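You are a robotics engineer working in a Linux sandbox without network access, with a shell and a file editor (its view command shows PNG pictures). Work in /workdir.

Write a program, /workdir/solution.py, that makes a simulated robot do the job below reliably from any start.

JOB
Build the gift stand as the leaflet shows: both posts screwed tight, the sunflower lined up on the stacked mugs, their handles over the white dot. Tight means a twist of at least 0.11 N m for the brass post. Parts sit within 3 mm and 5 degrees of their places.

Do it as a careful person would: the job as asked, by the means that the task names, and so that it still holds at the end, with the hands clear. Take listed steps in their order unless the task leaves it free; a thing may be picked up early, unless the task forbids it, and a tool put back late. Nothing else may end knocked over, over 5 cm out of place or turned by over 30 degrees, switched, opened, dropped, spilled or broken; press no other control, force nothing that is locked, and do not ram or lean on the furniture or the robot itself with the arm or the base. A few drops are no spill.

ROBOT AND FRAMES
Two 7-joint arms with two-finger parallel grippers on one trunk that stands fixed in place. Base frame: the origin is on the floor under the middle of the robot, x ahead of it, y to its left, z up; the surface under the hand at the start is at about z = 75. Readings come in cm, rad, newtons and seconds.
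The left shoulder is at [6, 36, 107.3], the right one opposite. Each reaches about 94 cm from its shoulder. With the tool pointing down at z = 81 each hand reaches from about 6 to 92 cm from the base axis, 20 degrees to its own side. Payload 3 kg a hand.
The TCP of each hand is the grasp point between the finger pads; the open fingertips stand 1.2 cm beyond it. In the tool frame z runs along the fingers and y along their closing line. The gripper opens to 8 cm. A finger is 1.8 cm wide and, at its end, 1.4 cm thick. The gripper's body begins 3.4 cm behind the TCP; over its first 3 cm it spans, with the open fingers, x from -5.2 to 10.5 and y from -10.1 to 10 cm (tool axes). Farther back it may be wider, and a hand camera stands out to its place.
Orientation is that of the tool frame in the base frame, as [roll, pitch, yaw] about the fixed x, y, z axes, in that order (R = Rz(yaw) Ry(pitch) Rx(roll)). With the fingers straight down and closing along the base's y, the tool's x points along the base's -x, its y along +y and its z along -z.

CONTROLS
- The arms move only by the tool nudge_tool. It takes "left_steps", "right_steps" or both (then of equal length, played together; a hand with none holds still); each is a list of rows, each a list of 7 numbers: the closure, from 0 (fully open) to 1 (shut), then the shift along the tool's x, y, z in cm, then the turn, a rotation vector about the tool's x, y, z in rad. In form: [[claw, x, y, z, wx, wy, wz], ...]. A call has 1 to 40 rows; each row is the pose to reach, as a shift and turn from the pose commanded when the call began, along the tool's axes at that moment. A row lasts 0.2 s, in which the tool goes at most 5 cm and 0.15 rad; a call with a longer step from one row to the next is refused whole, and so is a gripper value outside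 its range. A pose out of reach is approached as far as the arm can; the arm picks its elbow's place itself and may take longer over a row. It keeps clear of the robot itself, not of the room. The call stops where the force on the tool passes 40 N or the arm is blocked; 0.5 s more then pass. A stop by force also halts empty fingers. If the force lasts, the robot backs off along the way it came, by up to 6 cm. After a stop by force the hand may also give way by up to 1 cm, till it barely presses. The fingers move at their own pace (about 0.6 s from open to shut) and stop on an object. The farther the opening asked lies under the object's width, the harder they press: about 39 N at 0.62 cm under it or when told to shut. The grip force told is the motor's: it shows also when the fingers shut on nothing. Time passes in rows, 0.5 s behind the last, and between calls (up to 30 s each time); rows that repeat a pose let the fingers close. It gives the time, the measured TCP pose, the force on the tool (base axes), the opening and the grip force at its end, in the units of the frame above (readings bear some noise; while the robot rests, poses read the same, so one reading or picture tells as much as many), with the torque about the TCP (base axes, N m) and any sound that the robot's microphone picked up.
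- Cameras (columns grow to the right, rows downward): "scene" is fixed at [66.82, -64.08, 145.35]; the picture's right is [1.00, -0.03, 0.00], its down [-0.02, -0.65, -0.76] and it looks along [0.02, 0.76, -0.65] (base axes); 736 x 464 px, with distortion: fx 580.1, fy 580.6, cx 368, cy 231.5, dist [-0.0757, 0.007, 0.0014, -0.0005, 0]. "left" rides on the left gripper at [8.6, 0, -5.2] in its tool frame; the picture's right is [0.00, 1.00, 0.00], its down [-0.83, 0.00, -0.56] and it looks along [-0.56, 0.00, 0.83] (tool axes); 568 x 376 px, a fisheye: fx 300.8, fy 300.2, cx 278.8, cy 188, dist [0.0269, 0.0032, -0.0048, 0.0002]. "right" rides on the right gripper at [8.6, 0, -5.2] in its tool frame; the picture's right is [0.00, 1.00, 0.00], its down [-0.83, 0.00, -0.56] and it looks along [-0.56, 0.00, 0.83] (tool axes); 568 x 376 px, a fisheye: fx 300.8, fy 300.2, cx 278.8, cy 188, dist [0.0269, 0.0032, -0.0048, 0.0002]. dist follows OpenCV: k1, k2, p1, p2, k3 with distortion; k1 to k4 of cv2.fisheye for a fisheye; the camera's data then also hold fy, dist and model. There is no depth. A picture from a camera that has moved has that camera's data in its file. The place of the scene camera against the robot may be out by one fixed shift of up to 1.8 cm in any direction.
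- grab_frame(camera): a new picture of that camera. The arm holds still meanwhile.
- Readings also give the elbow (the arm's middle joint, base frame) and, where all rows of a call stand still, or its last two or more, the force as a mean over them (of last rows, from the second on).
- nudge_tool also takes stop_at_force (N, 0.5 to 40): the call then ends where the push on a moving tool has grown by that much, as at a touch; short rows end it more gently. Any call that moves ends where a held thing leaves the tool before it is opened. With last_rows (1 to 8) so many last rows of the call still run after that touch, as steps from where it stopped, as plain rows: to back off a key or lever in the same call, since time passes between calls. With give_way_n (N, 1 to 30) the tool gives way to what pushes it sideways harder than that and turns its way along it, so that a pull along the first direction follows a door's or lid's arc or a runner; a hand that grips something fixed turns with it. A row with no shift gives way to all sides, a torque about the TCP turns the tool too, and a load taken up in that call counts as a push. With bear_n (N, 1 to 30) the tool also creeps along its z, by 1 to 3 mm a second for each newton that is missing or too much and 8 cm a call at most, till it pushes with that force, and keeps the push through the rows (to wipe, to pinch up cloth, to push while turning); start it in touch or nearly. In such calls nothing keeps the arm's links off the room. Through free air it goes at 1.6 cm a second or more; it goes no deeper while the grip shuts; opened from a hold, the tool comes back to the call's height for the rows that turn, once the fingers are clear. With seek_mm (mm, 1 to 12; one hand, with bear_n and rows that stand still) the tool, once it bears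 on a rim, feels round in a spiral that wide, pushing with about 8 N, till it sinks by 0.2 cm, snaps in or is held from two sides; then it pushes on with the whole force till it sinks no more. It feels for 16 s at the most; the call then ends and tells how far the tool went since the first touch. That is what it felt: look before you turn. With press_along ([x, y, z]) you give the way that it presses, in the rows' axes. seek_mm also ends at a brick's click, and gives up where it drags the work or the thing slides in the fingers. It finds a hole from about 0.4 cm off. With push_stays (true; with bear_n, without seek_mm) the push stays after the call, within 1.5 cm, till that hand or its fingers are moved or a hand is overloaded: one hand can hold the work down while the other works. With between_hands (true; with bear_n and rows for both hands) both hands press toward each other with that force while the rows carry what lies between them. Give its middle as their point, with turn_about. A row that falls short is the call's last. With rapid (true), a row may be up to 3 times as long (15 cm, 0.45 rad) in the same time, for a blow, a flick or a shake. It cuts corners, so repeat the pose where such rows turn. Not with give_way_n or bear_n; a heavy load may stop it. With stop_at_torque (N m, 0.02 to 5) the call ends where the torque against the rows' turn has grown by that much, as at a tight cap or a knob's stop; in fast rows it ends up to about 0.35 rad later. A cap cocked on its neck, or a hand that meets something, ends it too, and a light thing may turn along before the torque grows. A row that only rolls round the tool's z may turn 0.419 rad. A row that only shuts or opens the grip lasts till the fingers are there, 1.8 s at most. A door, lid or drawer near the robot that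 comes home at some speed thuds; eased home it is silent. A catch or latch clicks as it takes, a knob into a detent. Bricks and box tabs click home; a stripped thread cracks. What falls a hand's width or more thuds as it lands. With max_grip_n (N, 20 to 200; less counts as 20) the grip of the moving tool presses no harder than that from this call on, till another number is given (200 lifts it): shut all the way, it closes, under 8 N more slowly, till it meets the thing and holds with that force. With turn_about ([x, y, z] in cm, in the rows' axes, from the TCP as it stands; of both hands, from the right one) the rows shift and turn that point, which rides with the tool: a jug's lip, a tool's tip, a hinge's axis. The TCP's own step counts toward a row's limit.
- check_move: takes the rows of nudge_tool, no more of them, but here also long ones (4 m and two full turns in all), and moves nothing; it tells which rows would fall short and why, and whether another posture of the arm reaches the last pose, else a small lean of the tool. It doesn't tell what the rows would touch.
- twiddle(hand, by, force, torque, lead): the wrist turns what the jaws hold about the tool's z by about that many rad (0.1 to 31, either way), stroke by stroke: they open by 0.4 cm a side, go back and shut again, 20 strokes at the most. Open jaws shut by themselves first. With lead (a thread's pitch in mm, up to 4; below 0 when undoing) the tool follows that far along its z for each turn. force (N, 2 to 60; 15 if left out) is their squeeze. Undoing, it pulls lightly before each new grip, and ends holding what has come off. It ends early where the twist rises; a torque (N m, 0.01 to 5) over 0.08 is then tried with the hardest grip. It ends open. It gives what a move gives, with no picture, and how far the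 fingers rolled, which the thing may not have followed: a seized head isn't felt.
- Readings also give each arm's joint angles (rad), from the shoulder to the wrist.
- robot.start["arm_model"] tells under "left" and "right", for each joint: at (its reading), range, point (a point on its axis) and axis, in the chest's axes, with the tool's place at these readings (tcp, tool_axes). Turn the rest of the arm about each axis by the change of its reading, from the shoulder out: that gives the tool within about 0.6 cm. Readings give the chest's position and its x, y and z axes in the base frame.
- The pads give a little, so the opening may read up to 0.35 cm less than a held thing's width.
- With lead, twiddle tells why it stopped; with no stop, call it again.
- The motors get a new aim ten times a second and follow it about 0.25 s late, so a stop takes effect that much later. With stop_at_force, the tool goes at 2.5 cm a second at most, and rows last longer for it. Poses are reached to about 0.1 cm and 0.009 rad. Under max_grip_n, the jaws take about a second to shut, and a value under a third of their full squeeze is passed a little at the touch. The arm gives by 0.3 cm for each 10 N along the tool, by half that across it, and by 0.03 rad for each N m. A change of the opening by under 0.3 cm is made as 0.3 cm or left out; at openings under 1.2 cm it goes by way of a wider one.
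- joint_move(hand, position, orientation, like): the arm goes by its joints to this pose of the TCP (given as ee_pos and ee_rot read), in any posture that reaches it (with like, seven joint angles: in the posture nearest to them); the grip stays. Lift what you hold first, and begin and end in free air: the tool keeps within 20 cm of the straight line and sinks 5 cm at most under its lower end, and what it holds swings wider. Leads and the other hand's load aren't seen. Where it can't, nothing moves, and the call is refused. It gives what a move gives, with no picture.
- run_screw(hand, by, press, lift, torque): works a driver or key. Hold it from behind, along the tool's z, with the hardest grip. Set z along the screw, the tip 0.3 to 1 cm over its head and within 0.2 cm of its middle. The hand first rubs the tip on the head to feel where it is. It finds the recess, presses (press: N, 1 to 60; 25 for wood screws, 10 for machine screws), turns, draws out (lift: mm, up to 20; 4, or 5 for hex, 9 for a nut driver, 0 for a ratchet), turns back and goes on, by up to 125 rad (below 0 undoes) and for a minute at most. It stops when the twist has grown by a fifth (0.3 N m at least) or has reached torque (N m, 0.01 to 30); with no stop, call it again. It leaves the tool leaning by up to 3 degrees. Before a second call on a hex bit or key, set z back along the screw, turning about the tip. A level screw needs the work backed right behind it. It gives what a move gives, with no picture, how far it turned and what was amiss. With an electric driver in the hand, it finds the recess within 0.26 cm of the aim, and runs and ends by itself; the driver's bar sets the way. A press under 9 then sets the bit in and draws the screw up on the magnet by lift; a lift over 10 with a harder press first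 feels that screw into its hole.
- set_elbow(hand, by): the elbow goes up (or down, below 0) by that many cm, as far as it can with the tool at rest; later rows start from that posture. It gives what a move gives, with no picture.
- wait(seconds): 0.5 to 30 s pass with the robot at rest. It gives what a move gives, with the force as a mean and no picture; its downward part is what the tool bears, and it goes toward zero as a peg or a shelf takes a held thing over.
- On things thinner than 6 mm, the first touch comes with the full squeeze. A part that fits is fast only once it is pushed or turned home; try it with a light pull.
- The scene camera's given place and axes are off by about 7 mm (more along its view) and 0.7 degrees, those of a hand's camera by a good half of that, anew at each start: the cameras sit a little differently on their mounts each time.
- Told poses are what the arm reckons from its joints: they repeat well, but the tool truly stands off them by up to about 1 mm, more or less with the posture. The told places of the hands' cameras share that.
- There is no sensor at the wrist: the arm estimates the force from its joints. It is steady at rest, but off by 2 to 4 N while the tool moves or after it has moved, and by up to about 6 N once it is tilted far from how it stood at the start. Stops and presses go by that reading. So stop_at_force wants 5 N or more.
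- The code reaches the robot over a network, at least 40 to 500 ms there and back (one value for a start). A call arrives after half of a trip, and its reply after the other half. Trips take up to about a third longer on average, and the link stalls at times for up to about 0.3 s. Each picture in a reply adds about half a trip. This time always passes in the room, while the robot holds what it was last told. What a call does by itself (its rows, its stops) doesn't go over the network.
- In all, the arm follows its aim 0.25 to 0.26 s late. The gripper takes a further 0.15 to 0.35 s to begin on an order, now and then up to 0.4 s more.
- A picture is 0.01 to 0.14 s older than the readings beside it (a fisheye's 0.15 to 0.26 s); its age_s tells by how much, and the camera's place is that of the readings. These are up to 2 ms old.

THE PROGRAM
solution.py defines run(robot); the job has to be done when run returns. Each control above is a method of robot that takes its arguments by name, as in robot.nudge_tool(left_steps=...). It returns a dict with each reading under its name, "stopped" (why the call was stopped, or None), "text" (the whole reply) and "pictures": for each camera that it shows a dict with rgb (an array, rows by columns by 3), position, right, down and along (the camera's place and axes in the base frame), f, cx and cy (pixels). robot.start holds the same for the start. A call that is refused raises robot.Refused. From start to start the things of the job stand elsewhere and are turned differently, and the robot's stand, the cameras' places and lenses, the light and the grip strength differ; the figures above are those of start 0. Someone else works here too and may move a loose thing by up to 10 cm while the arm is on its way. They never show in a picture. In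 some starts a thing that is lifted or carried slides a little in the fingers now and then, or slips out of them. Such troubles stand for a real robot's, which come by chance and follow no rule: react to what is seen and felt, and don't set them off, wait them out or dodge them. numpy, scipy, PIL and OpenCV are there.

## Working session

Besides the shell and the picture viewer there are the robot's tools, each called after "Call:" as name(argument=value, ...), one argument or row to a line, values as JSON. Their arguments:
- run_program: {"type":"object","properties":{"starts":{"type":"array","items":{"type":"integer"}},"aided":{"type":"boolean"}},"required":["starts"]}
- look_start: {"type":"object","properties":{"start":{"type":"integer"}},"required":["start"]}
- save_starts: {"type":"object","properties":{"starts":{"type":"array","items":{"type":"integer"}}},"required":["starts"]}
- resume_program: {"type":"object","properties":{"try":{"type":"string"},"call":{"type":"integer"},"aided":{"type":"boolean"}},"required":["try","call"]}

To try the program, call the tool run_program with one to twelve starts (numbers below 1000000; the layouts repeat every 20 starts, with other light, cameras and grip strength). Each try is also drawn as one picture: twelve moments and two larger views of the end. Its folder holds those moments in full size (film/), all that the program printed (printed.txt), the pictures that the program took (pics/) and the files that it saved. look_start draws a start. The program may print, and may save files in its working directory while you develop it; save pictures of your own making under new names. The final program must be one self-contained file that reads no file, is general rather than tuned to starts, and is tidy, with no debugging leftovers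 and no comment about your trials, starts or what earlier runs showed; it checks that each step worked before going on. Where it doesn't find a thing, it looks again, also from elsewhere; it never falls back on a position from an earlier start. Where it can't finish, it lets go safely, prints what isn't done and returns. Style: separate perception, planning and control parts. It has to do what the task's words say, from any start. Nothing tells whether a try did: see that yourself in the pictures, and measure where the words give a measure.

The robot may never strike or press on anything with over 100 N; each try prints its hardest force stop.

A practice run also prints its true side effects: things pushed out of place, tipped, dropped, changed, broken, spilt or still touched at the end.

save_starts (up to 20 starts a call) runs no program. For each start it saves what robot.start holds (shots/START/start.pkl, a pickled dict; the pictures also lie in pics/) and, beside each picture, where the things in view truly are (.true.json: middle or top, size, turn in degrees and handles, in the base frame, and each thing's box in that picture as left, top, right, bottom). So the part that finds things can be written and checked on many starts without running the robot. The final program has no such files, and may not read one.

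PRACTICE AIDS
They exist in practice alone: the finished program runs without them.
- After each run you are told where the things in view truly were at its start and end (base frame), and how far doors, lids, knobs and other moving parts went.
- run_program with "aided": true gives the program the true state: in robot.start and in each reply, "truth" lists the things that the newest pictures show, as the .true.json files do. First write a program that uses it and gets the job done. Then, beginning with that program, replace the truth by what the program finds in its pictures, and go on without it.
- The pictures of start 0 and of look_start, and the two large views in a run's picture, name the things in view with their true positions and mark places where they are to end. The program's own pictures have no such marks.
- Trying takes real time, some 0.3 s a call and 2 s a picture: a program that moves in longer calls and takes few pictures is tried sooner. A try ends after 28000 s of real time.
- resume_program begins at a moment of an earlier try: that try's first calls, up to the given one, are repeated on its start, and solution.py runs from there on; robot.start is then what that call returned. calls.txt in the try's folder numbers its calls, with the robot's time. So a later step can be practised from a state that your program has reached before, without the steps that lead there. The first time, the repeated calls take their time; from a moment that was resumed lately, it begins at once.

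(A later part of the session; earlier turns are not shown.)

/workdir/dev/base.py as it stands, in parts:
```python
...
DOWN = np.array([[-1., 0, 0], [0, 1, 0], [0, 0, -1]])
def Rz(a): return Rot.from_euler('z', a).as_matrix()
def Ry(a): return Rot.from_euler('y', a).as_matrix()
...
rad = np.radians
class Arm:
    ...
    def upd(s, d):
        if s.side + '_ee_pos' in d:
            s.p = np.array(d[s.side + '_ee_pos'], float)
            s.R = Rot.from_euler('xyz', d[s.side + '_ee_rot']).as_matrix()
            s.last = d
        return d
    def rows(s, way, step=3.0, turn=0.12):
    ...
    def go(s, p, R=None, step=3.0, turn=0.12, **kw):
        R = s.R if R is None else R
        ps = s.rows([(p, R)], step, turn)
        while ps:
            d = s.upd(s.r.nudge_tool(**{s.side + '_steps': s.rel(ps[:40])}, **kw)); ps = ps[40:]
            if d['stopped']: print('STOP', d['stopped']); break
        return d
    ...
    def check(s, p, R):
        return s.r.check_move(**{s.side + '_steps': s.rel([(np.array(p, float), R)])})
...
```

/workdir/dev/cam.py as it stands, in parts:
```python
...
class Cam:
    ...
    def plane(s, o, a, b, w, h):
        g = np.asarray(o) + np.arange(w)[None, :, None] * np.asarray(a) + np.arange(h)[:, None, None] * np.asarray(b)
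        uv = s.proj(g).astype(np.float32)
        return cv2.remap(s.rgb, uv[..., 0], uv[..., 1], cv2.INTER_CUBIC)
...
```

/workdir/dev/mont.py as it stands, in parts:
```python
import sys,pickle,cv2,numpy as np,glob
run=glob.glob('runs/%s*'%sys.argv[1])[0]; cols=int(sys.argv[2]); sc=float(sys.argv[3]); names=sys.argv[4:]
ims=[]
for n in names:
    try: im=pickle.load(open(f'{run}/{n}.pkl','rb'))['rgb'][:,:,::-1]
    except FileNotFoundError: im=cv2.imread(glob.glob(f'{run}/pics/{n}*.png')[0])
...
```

View /workdir/v/b.png

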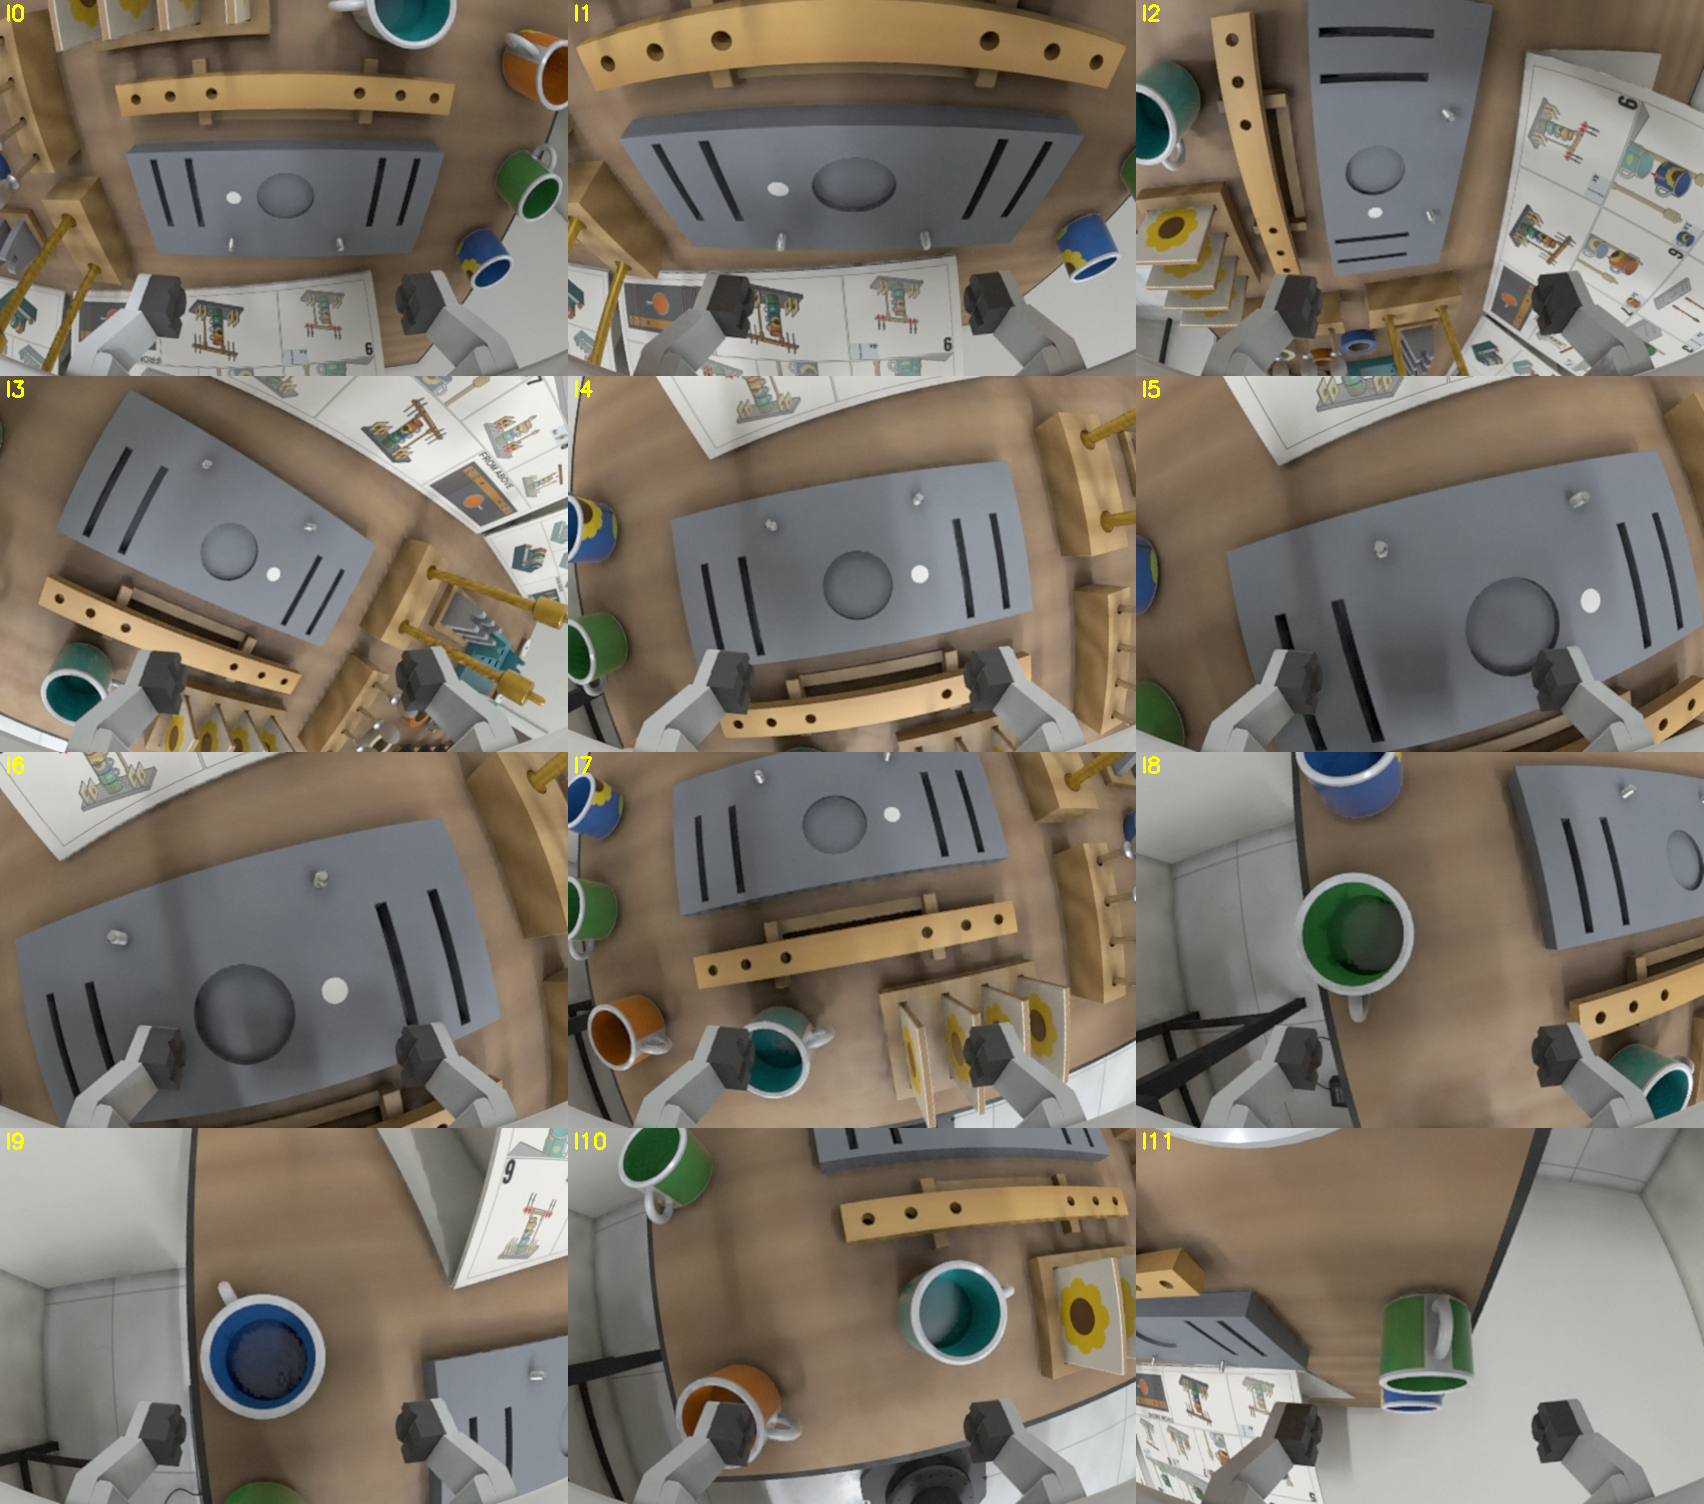

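View /workdir/v/a.png

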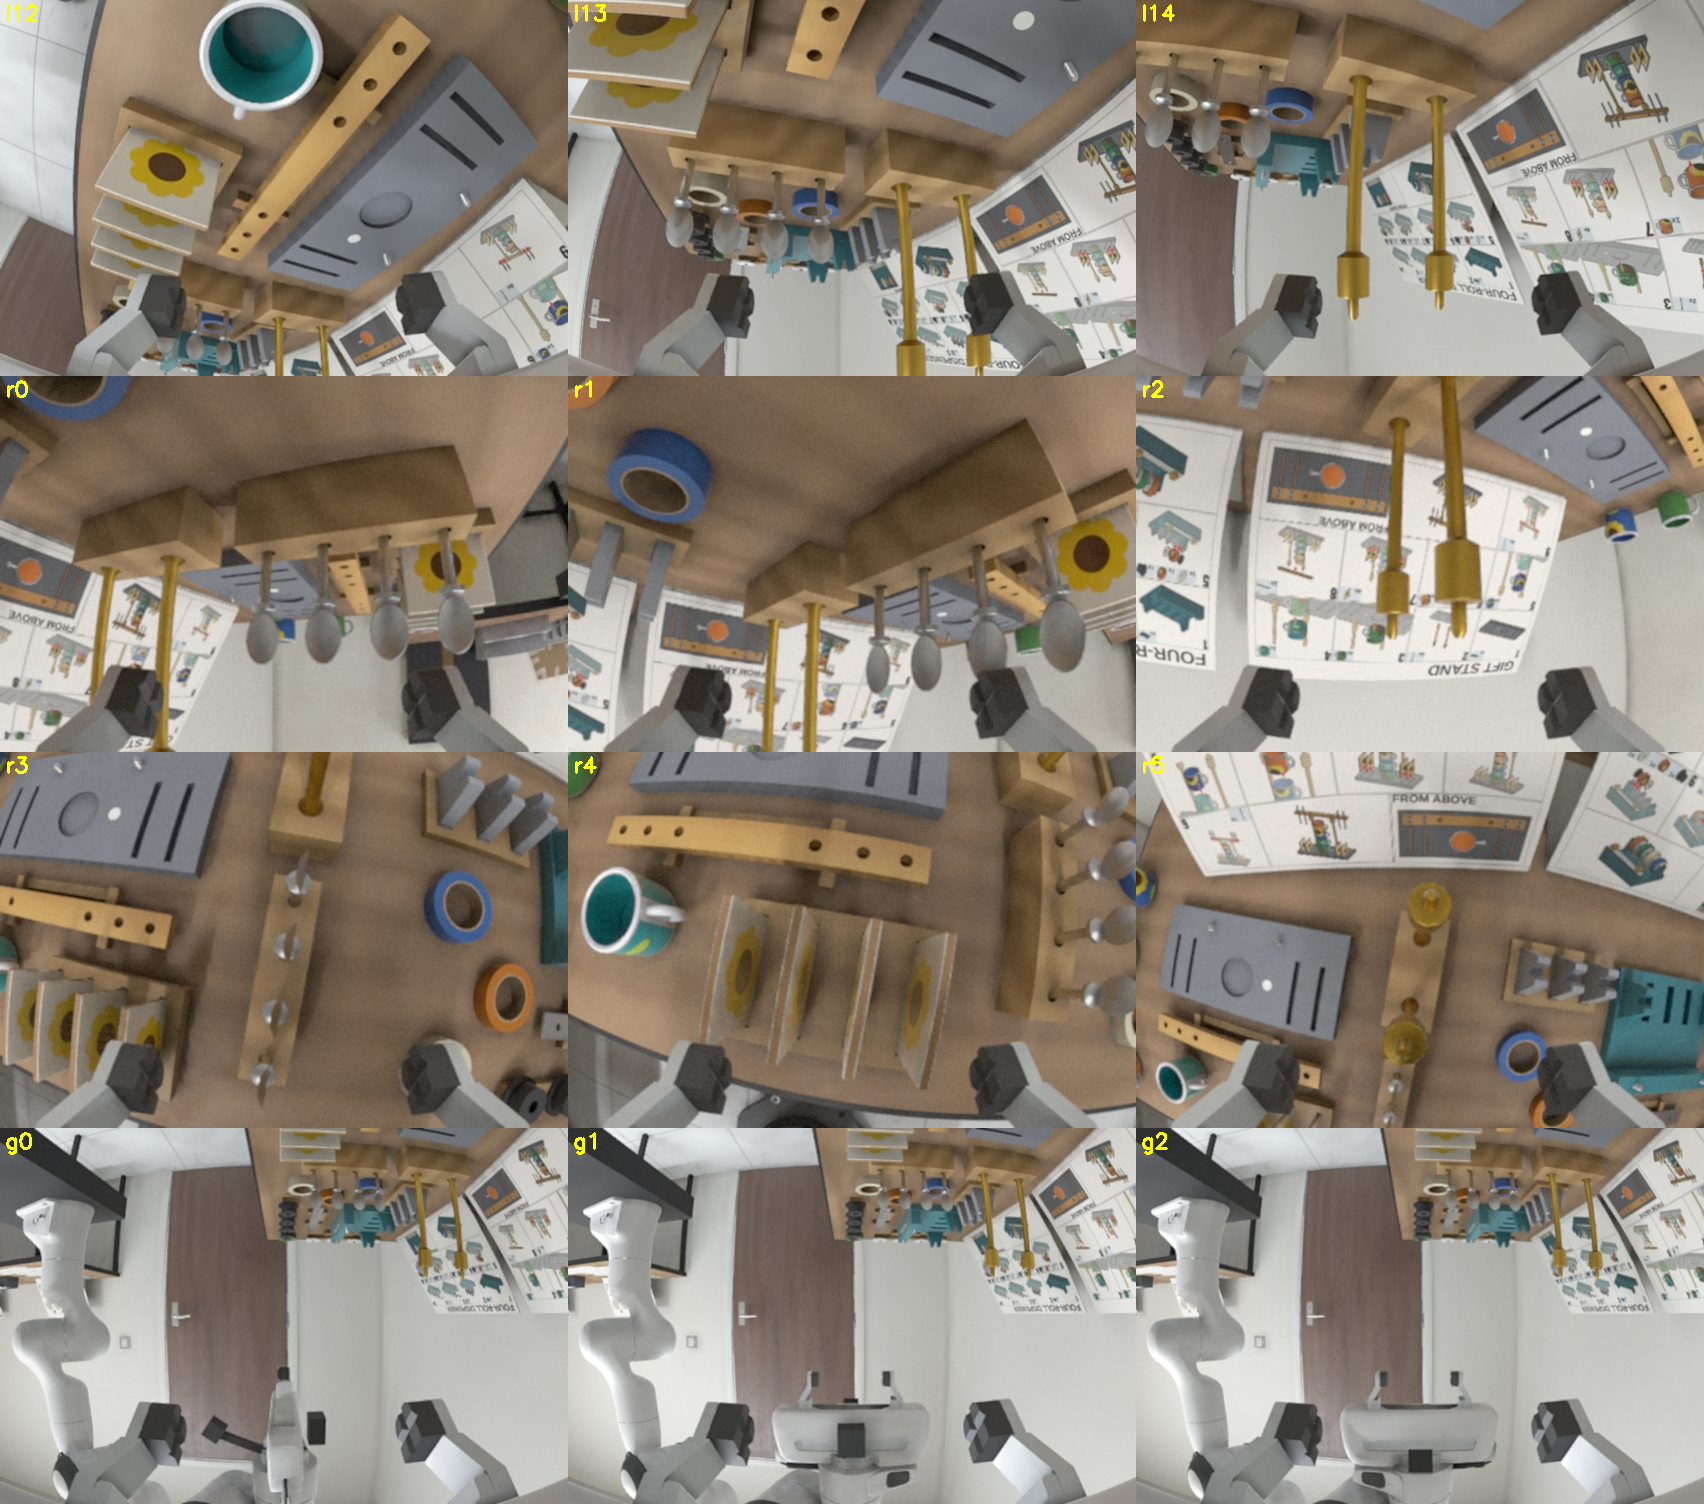

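```bash
cd /workdir; cat > dev/vw.py <<'E'
import sys; sys.path.insert(0,'dev')
from cam import *; import pickle,glob
np.set_printoptions(precision=2,suppress=True,linewidth=160)
def load(run,n): return pickle.load(open(glob.glob('runs/%s*'%run)[0]+f'/{n}.pkl','rb'))
def grid(c,o,a,b,ar,br,s=50,g=0.75):
    """o + u*a + v*b ; u in ar left->right, v in br bottom->top"""
    o,a,b=map(lambda x:np.array(x,float),(o,a,b))
    im=c.plane(o+ar[0]*a+br[1]*b,a/s,-b/s,int((ar[1]-ar[0])*s),int((br[1]-br[0])*s))[:,:,::-1]
    im=(255*(im/255.)**g).astype(np.uint8).copy()
    for u in range(int(np.ceil(ar[0])),int(ar[1])+1):
        x=int((u-ar[0])*s); cv2.putText(im,str(u),(x+2,12),0,0.4,(0,255,255),1)
        for v in range(int(np.ceil(br[0])),int(br[1])+1):
            y=int((br[1]-v)*s); cv2.drawMarker(im,(x,y),(0,0,255),0,5,1)
    for v in range(int(np.ceil(br[0])),int(br[1])+1):
        cv2.putText(im,str(v),(2,int((br[1]-v)*s)-2),0,0.4,(0,255,255),1)
    return im
def hst(ims):
    h=max(i.shape[0] for i in ims); return np.hstack([np.pad(i,((0,h-i.shape[0]),(0,4),(0,0))) for i in ims])
def vst(ims):
    w=max(i.shape[1] for i in ims); return np.vstack([np.pad(i,((0,4),(0,w-i.shape[1]),(0,0))) for i in ims])
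E
cat > /tmp/t.py <<'E'
from vw import *
for n in ('l4','l7'):
  for t in load('006',n)['truth']:
    if 'base' in t['name'] or 'orange' in t['name']: print(n,t)
for n in ('l0','l2','l8','l10','l11','l12'):
  for t in load('006',n)['truth']:
    if 'orange' in t['name']: print(n,t['centre'])
c=Cam(load('006','l4'))
cv2.imwrite('v/a.png',vst([grid(c,[81.9,3.5,76.8],[0,-1,0],[1,0,0],(-14,14),(-7,7)),grid(Cam(load('006','l7')),[71.5,3.5,77.4],[0,-1,0],[1,0,0],(-14,14),(-3.5,4))]))
E
PYTHONPATH=dev python3 /tmp/t.py
```

```text
Traceback (most recent call last):
  File "/tmp/t.py", line 1, in <module>
    from vw import *
  File "/workdir/dev/vw.py", line 2, in <module>
    from cam import *; import pickle,glob
    ^^^^^^^^^^^^^^^^^
  File "/workdir/dev/cam.py", line 1, in <module>
    import numpy as np, cv2
ModuleNotFoundError: No module named 'cv2'
```

View /workdir/v/a.png

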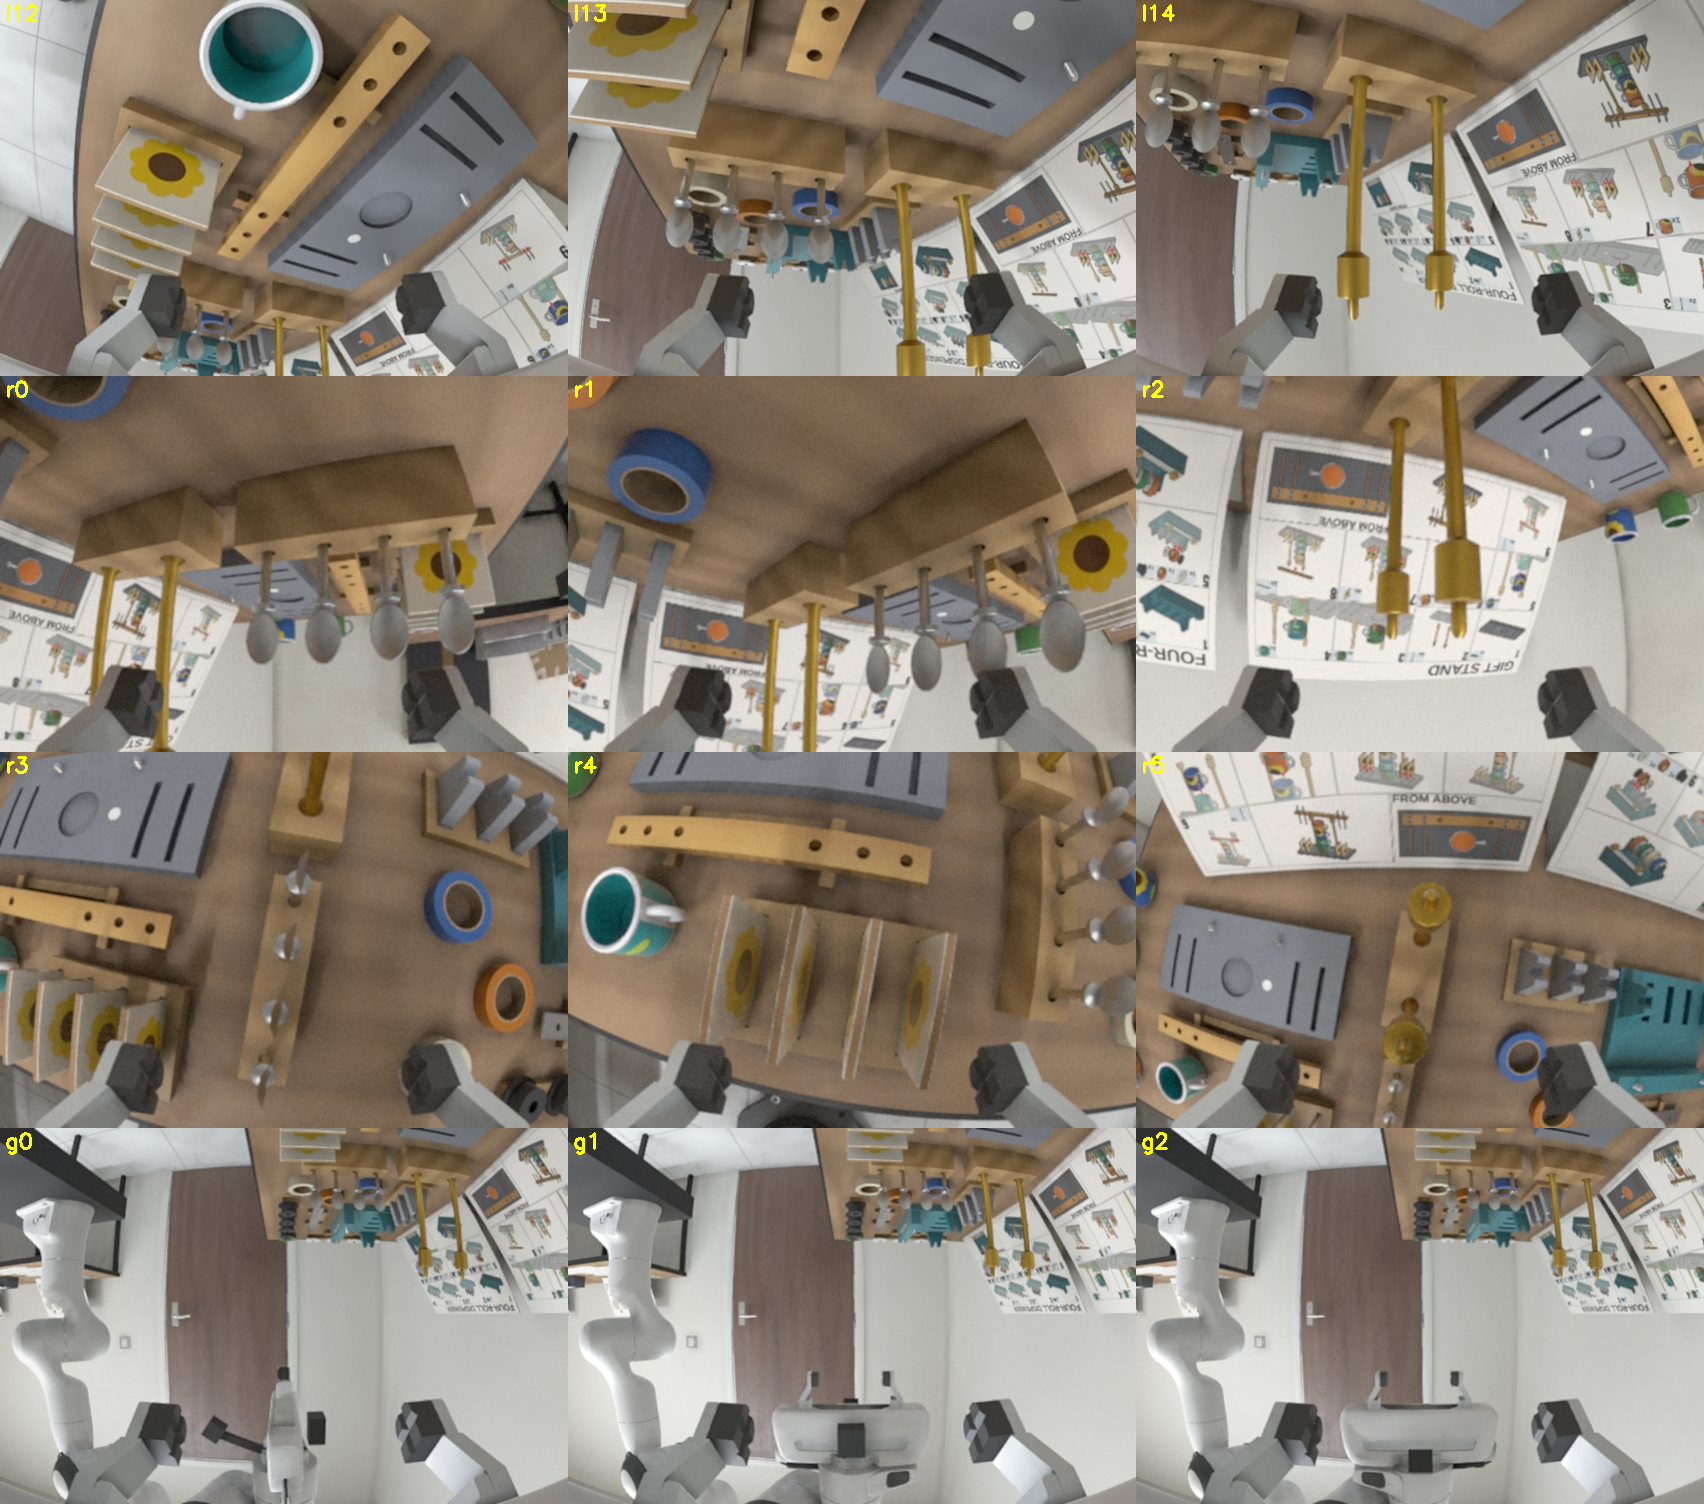

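```bash
cd /workdir; echo $PYTHONPATH; cat > py <<'E'
#!/bin/bash
cd /workdir; PYTHONPATH=$PYTHONPATH:/workdir/dev:/workdir OMP_NUM_THREADS=1 OPENBLAS_NUM_THREADS=1 exec python3 "$@"
E
chmod +x py; rm v/a.png; ./py /tmp/t.py
```

```text
l4 {'name': 'orange stacking mug', 'centre': [67.3, 23.1, 77.5], 'size': [7.2, 5.5, 5.0], 'yaw': -113.0, 'tilt': 0, 'foot_top_z': [75.0, 80.0]}
l4 {'name': 'slate stand base', 'centre': [81.9, 3.5, 76.6], 'size': [26.0, 11.6, 3.2], 'yaw': -90.0, 'tilt': 0, 'foot_top_z': [75.0, 78.2]}
l7 {'name': 'orange stacking mug', 'centre': [67.3, 23.1, 77.5], 'size': [7.2, 5.5, 5.0], 'yaw': -113.0, 'tilt': 0, 'foot_top_z': [75.0, 80.0]}
l7 {'name': 'slate stand base', 'centre': [81.9, 3.5, 76.6], 'size': [26.0, 11.6, 3.2], 'yaw': -90.0, 'tilt': 0, 'foot_top_z': [75.0, 78.2]}
l0 [67.3, 23.1, 77.5]
l2 [67.3, 23.1, 77.5]
l8 [60.9, 23.9, 77.5]
l10 [60.9, 23.9, 77.5]
l11 [60.9, 23.9, 77.5]
l12 [60.9, 23.9, 77.5]
```

View /workdir/v/a.png

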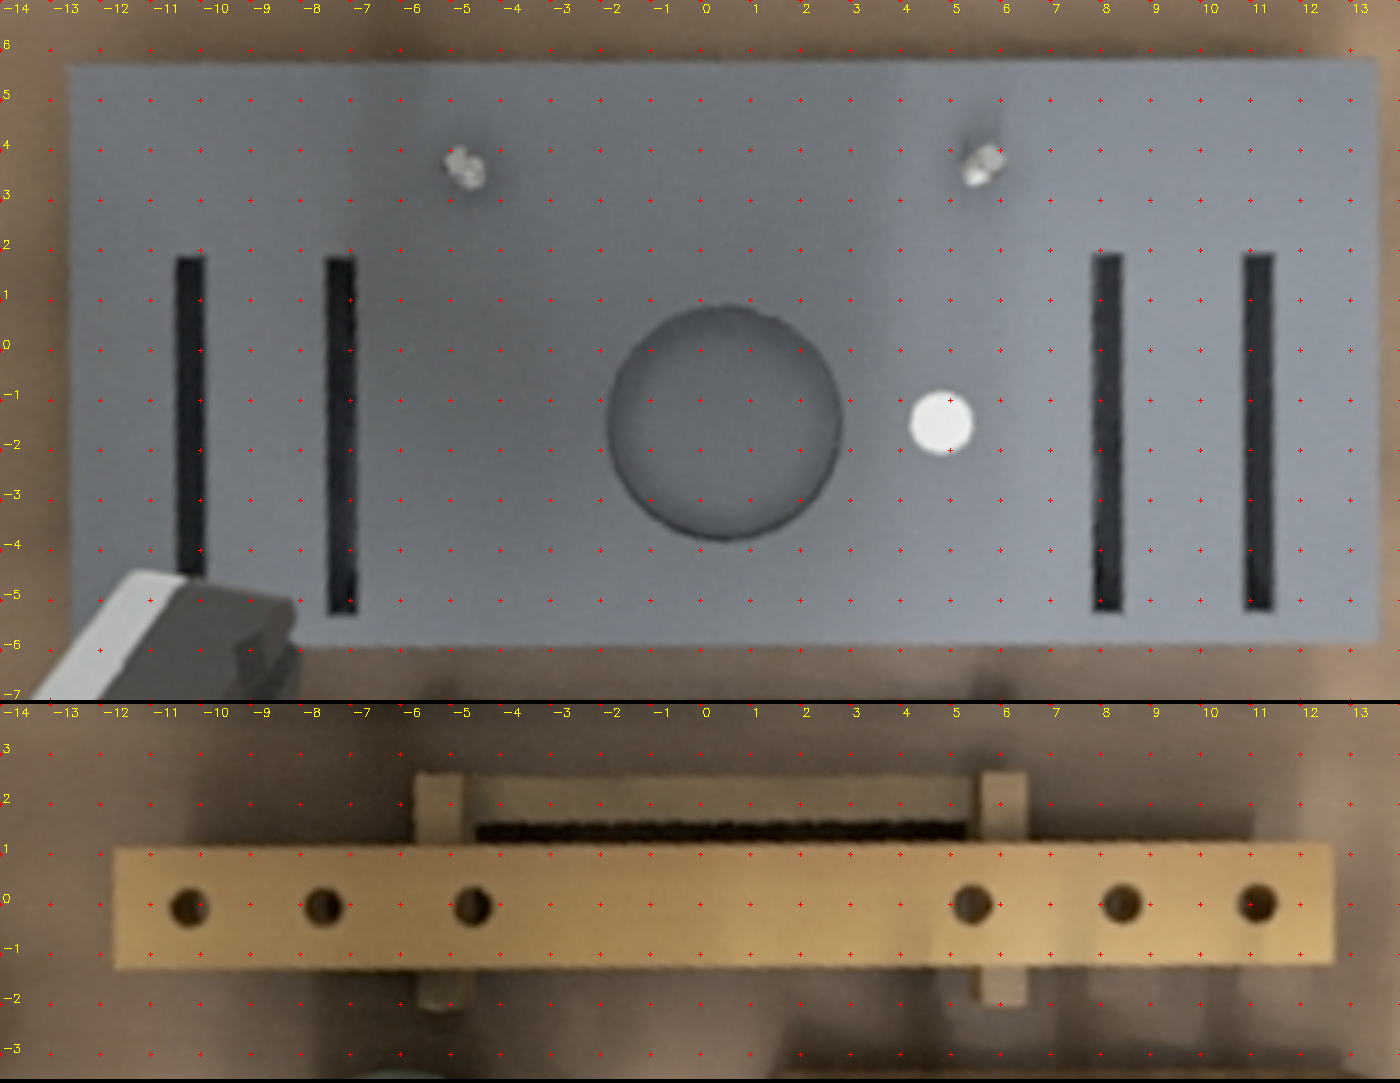

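```bash
cd /workdir; cat > /tmp/t.py <<'E'
from vw import *
C=lambda n: Cam(load('006',n))
def side(n,o,ar,br,s):
    c=C(n); v=np.array(o)-c.p; v[2]=0; v/=np.linalg.norm(v)
    return grid(c,o,[v[1],-v[0],0],[0,0,1],ar,br,s)
a=side('l14',[81.8,-17,0],(-2,2),(78,97),45)
b=side('r2',[81.8,-17,0],(-2,2),(90,97),100)
s=grid(C('r0'),[0,-17,0],[1,0,0],[0,0,1],(69.5,73.5),(78,87),95)
m=side('l11',[78.9,27.15,0],(-4,4),(74,81),60)
g=grid(C('g0'),[60,-12,110],[1,0,0],[0,0,1],(-7,13),(-3,25),15)
g2=grid(C('g1'),[60,-12,110],[1,0,0],[0,0,1],(-12,12),(-3,25),15)
cv2.imwrite('v/a.png',hst([a,b,s,vst([m,hst([g,g2])])]))
E
./py /tmp/t.py
cat > dev/e1.py <<'E'
def ori(yaw, pitch, roll=0): return Rz(rad(yaw)) @ Ry(-rad(pitch)) @ DOWN @ Rz(rad(roll))
def run(robot):
    np.set_printoptions(precision=3, suppress=True)
    L, R = Arm(robot, 'left'), Arm(robot, 'right')
    L.go([70, 20, 100], ori(-15, 30, 90)); L.go([80, 10, 90], ori(-15, 45, 180))
    def raw(rows, **kw):
        p, Q = L.p, L.R; t = L.last['time_s']
        d = L.upd(robot.nudge_tool(left_steps=rows, **kw))
        print(rows[-1][1:], len(rows), kw, '->', Q.T @ (L.p - p), Rot.from_matrix(Q.T @ L.R).as_rotvec(), d['left_force'], d['left_wrist_torque'], round(d['time_s'] - t, 1))
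    for i in range(3): raw([[0, 0, 0, 0, 0, 0, 0]])
    for i in range(6): raw([[0, 0, .02, 0, 0, 0, 0]])
    for i in range(6): raw([[0, 0, -.03, 0, 0, 0, 0]] * 3)
    for i in range(4): raw([[0, .05, 0, 0, 0, 0, 0]] * 3)
    for i in range(4): raw([[0, 0, 0, 0, 0.002, 0, 0]] * 3)
    for s in (1, 1, -1, -1): raw([[0, 0, 0, s * .1 * k, 0, 0, 0] for k in range(1, 11)])
    for s in (1, 1, -1, -1): raw([[0, 0, 0, s * .1 * k, 0, 0, 0] for k in range(1, 11)], stop_at_force=6)
    p = L.p; d = L.upd(robot.wait(seconds=1)); print(L.p - p, d['text'])
    for pitch in (40, 45, 50, 55):
        for x in (92, 93, 94, 95):
            print(pitch, x, L.check([x, 19.5, 79], ori(-10.6, pitch, 180))['text'])
    for x in (85, 86, 87):
        for pitch in (50, 70): print('bar', x, pitch, L.check([x, 13.5, 97], ori(-90, pitch, 180))['text'])
E
cat dev/base.py dev/e1.py > solution.py
```

```text
(no output)
```

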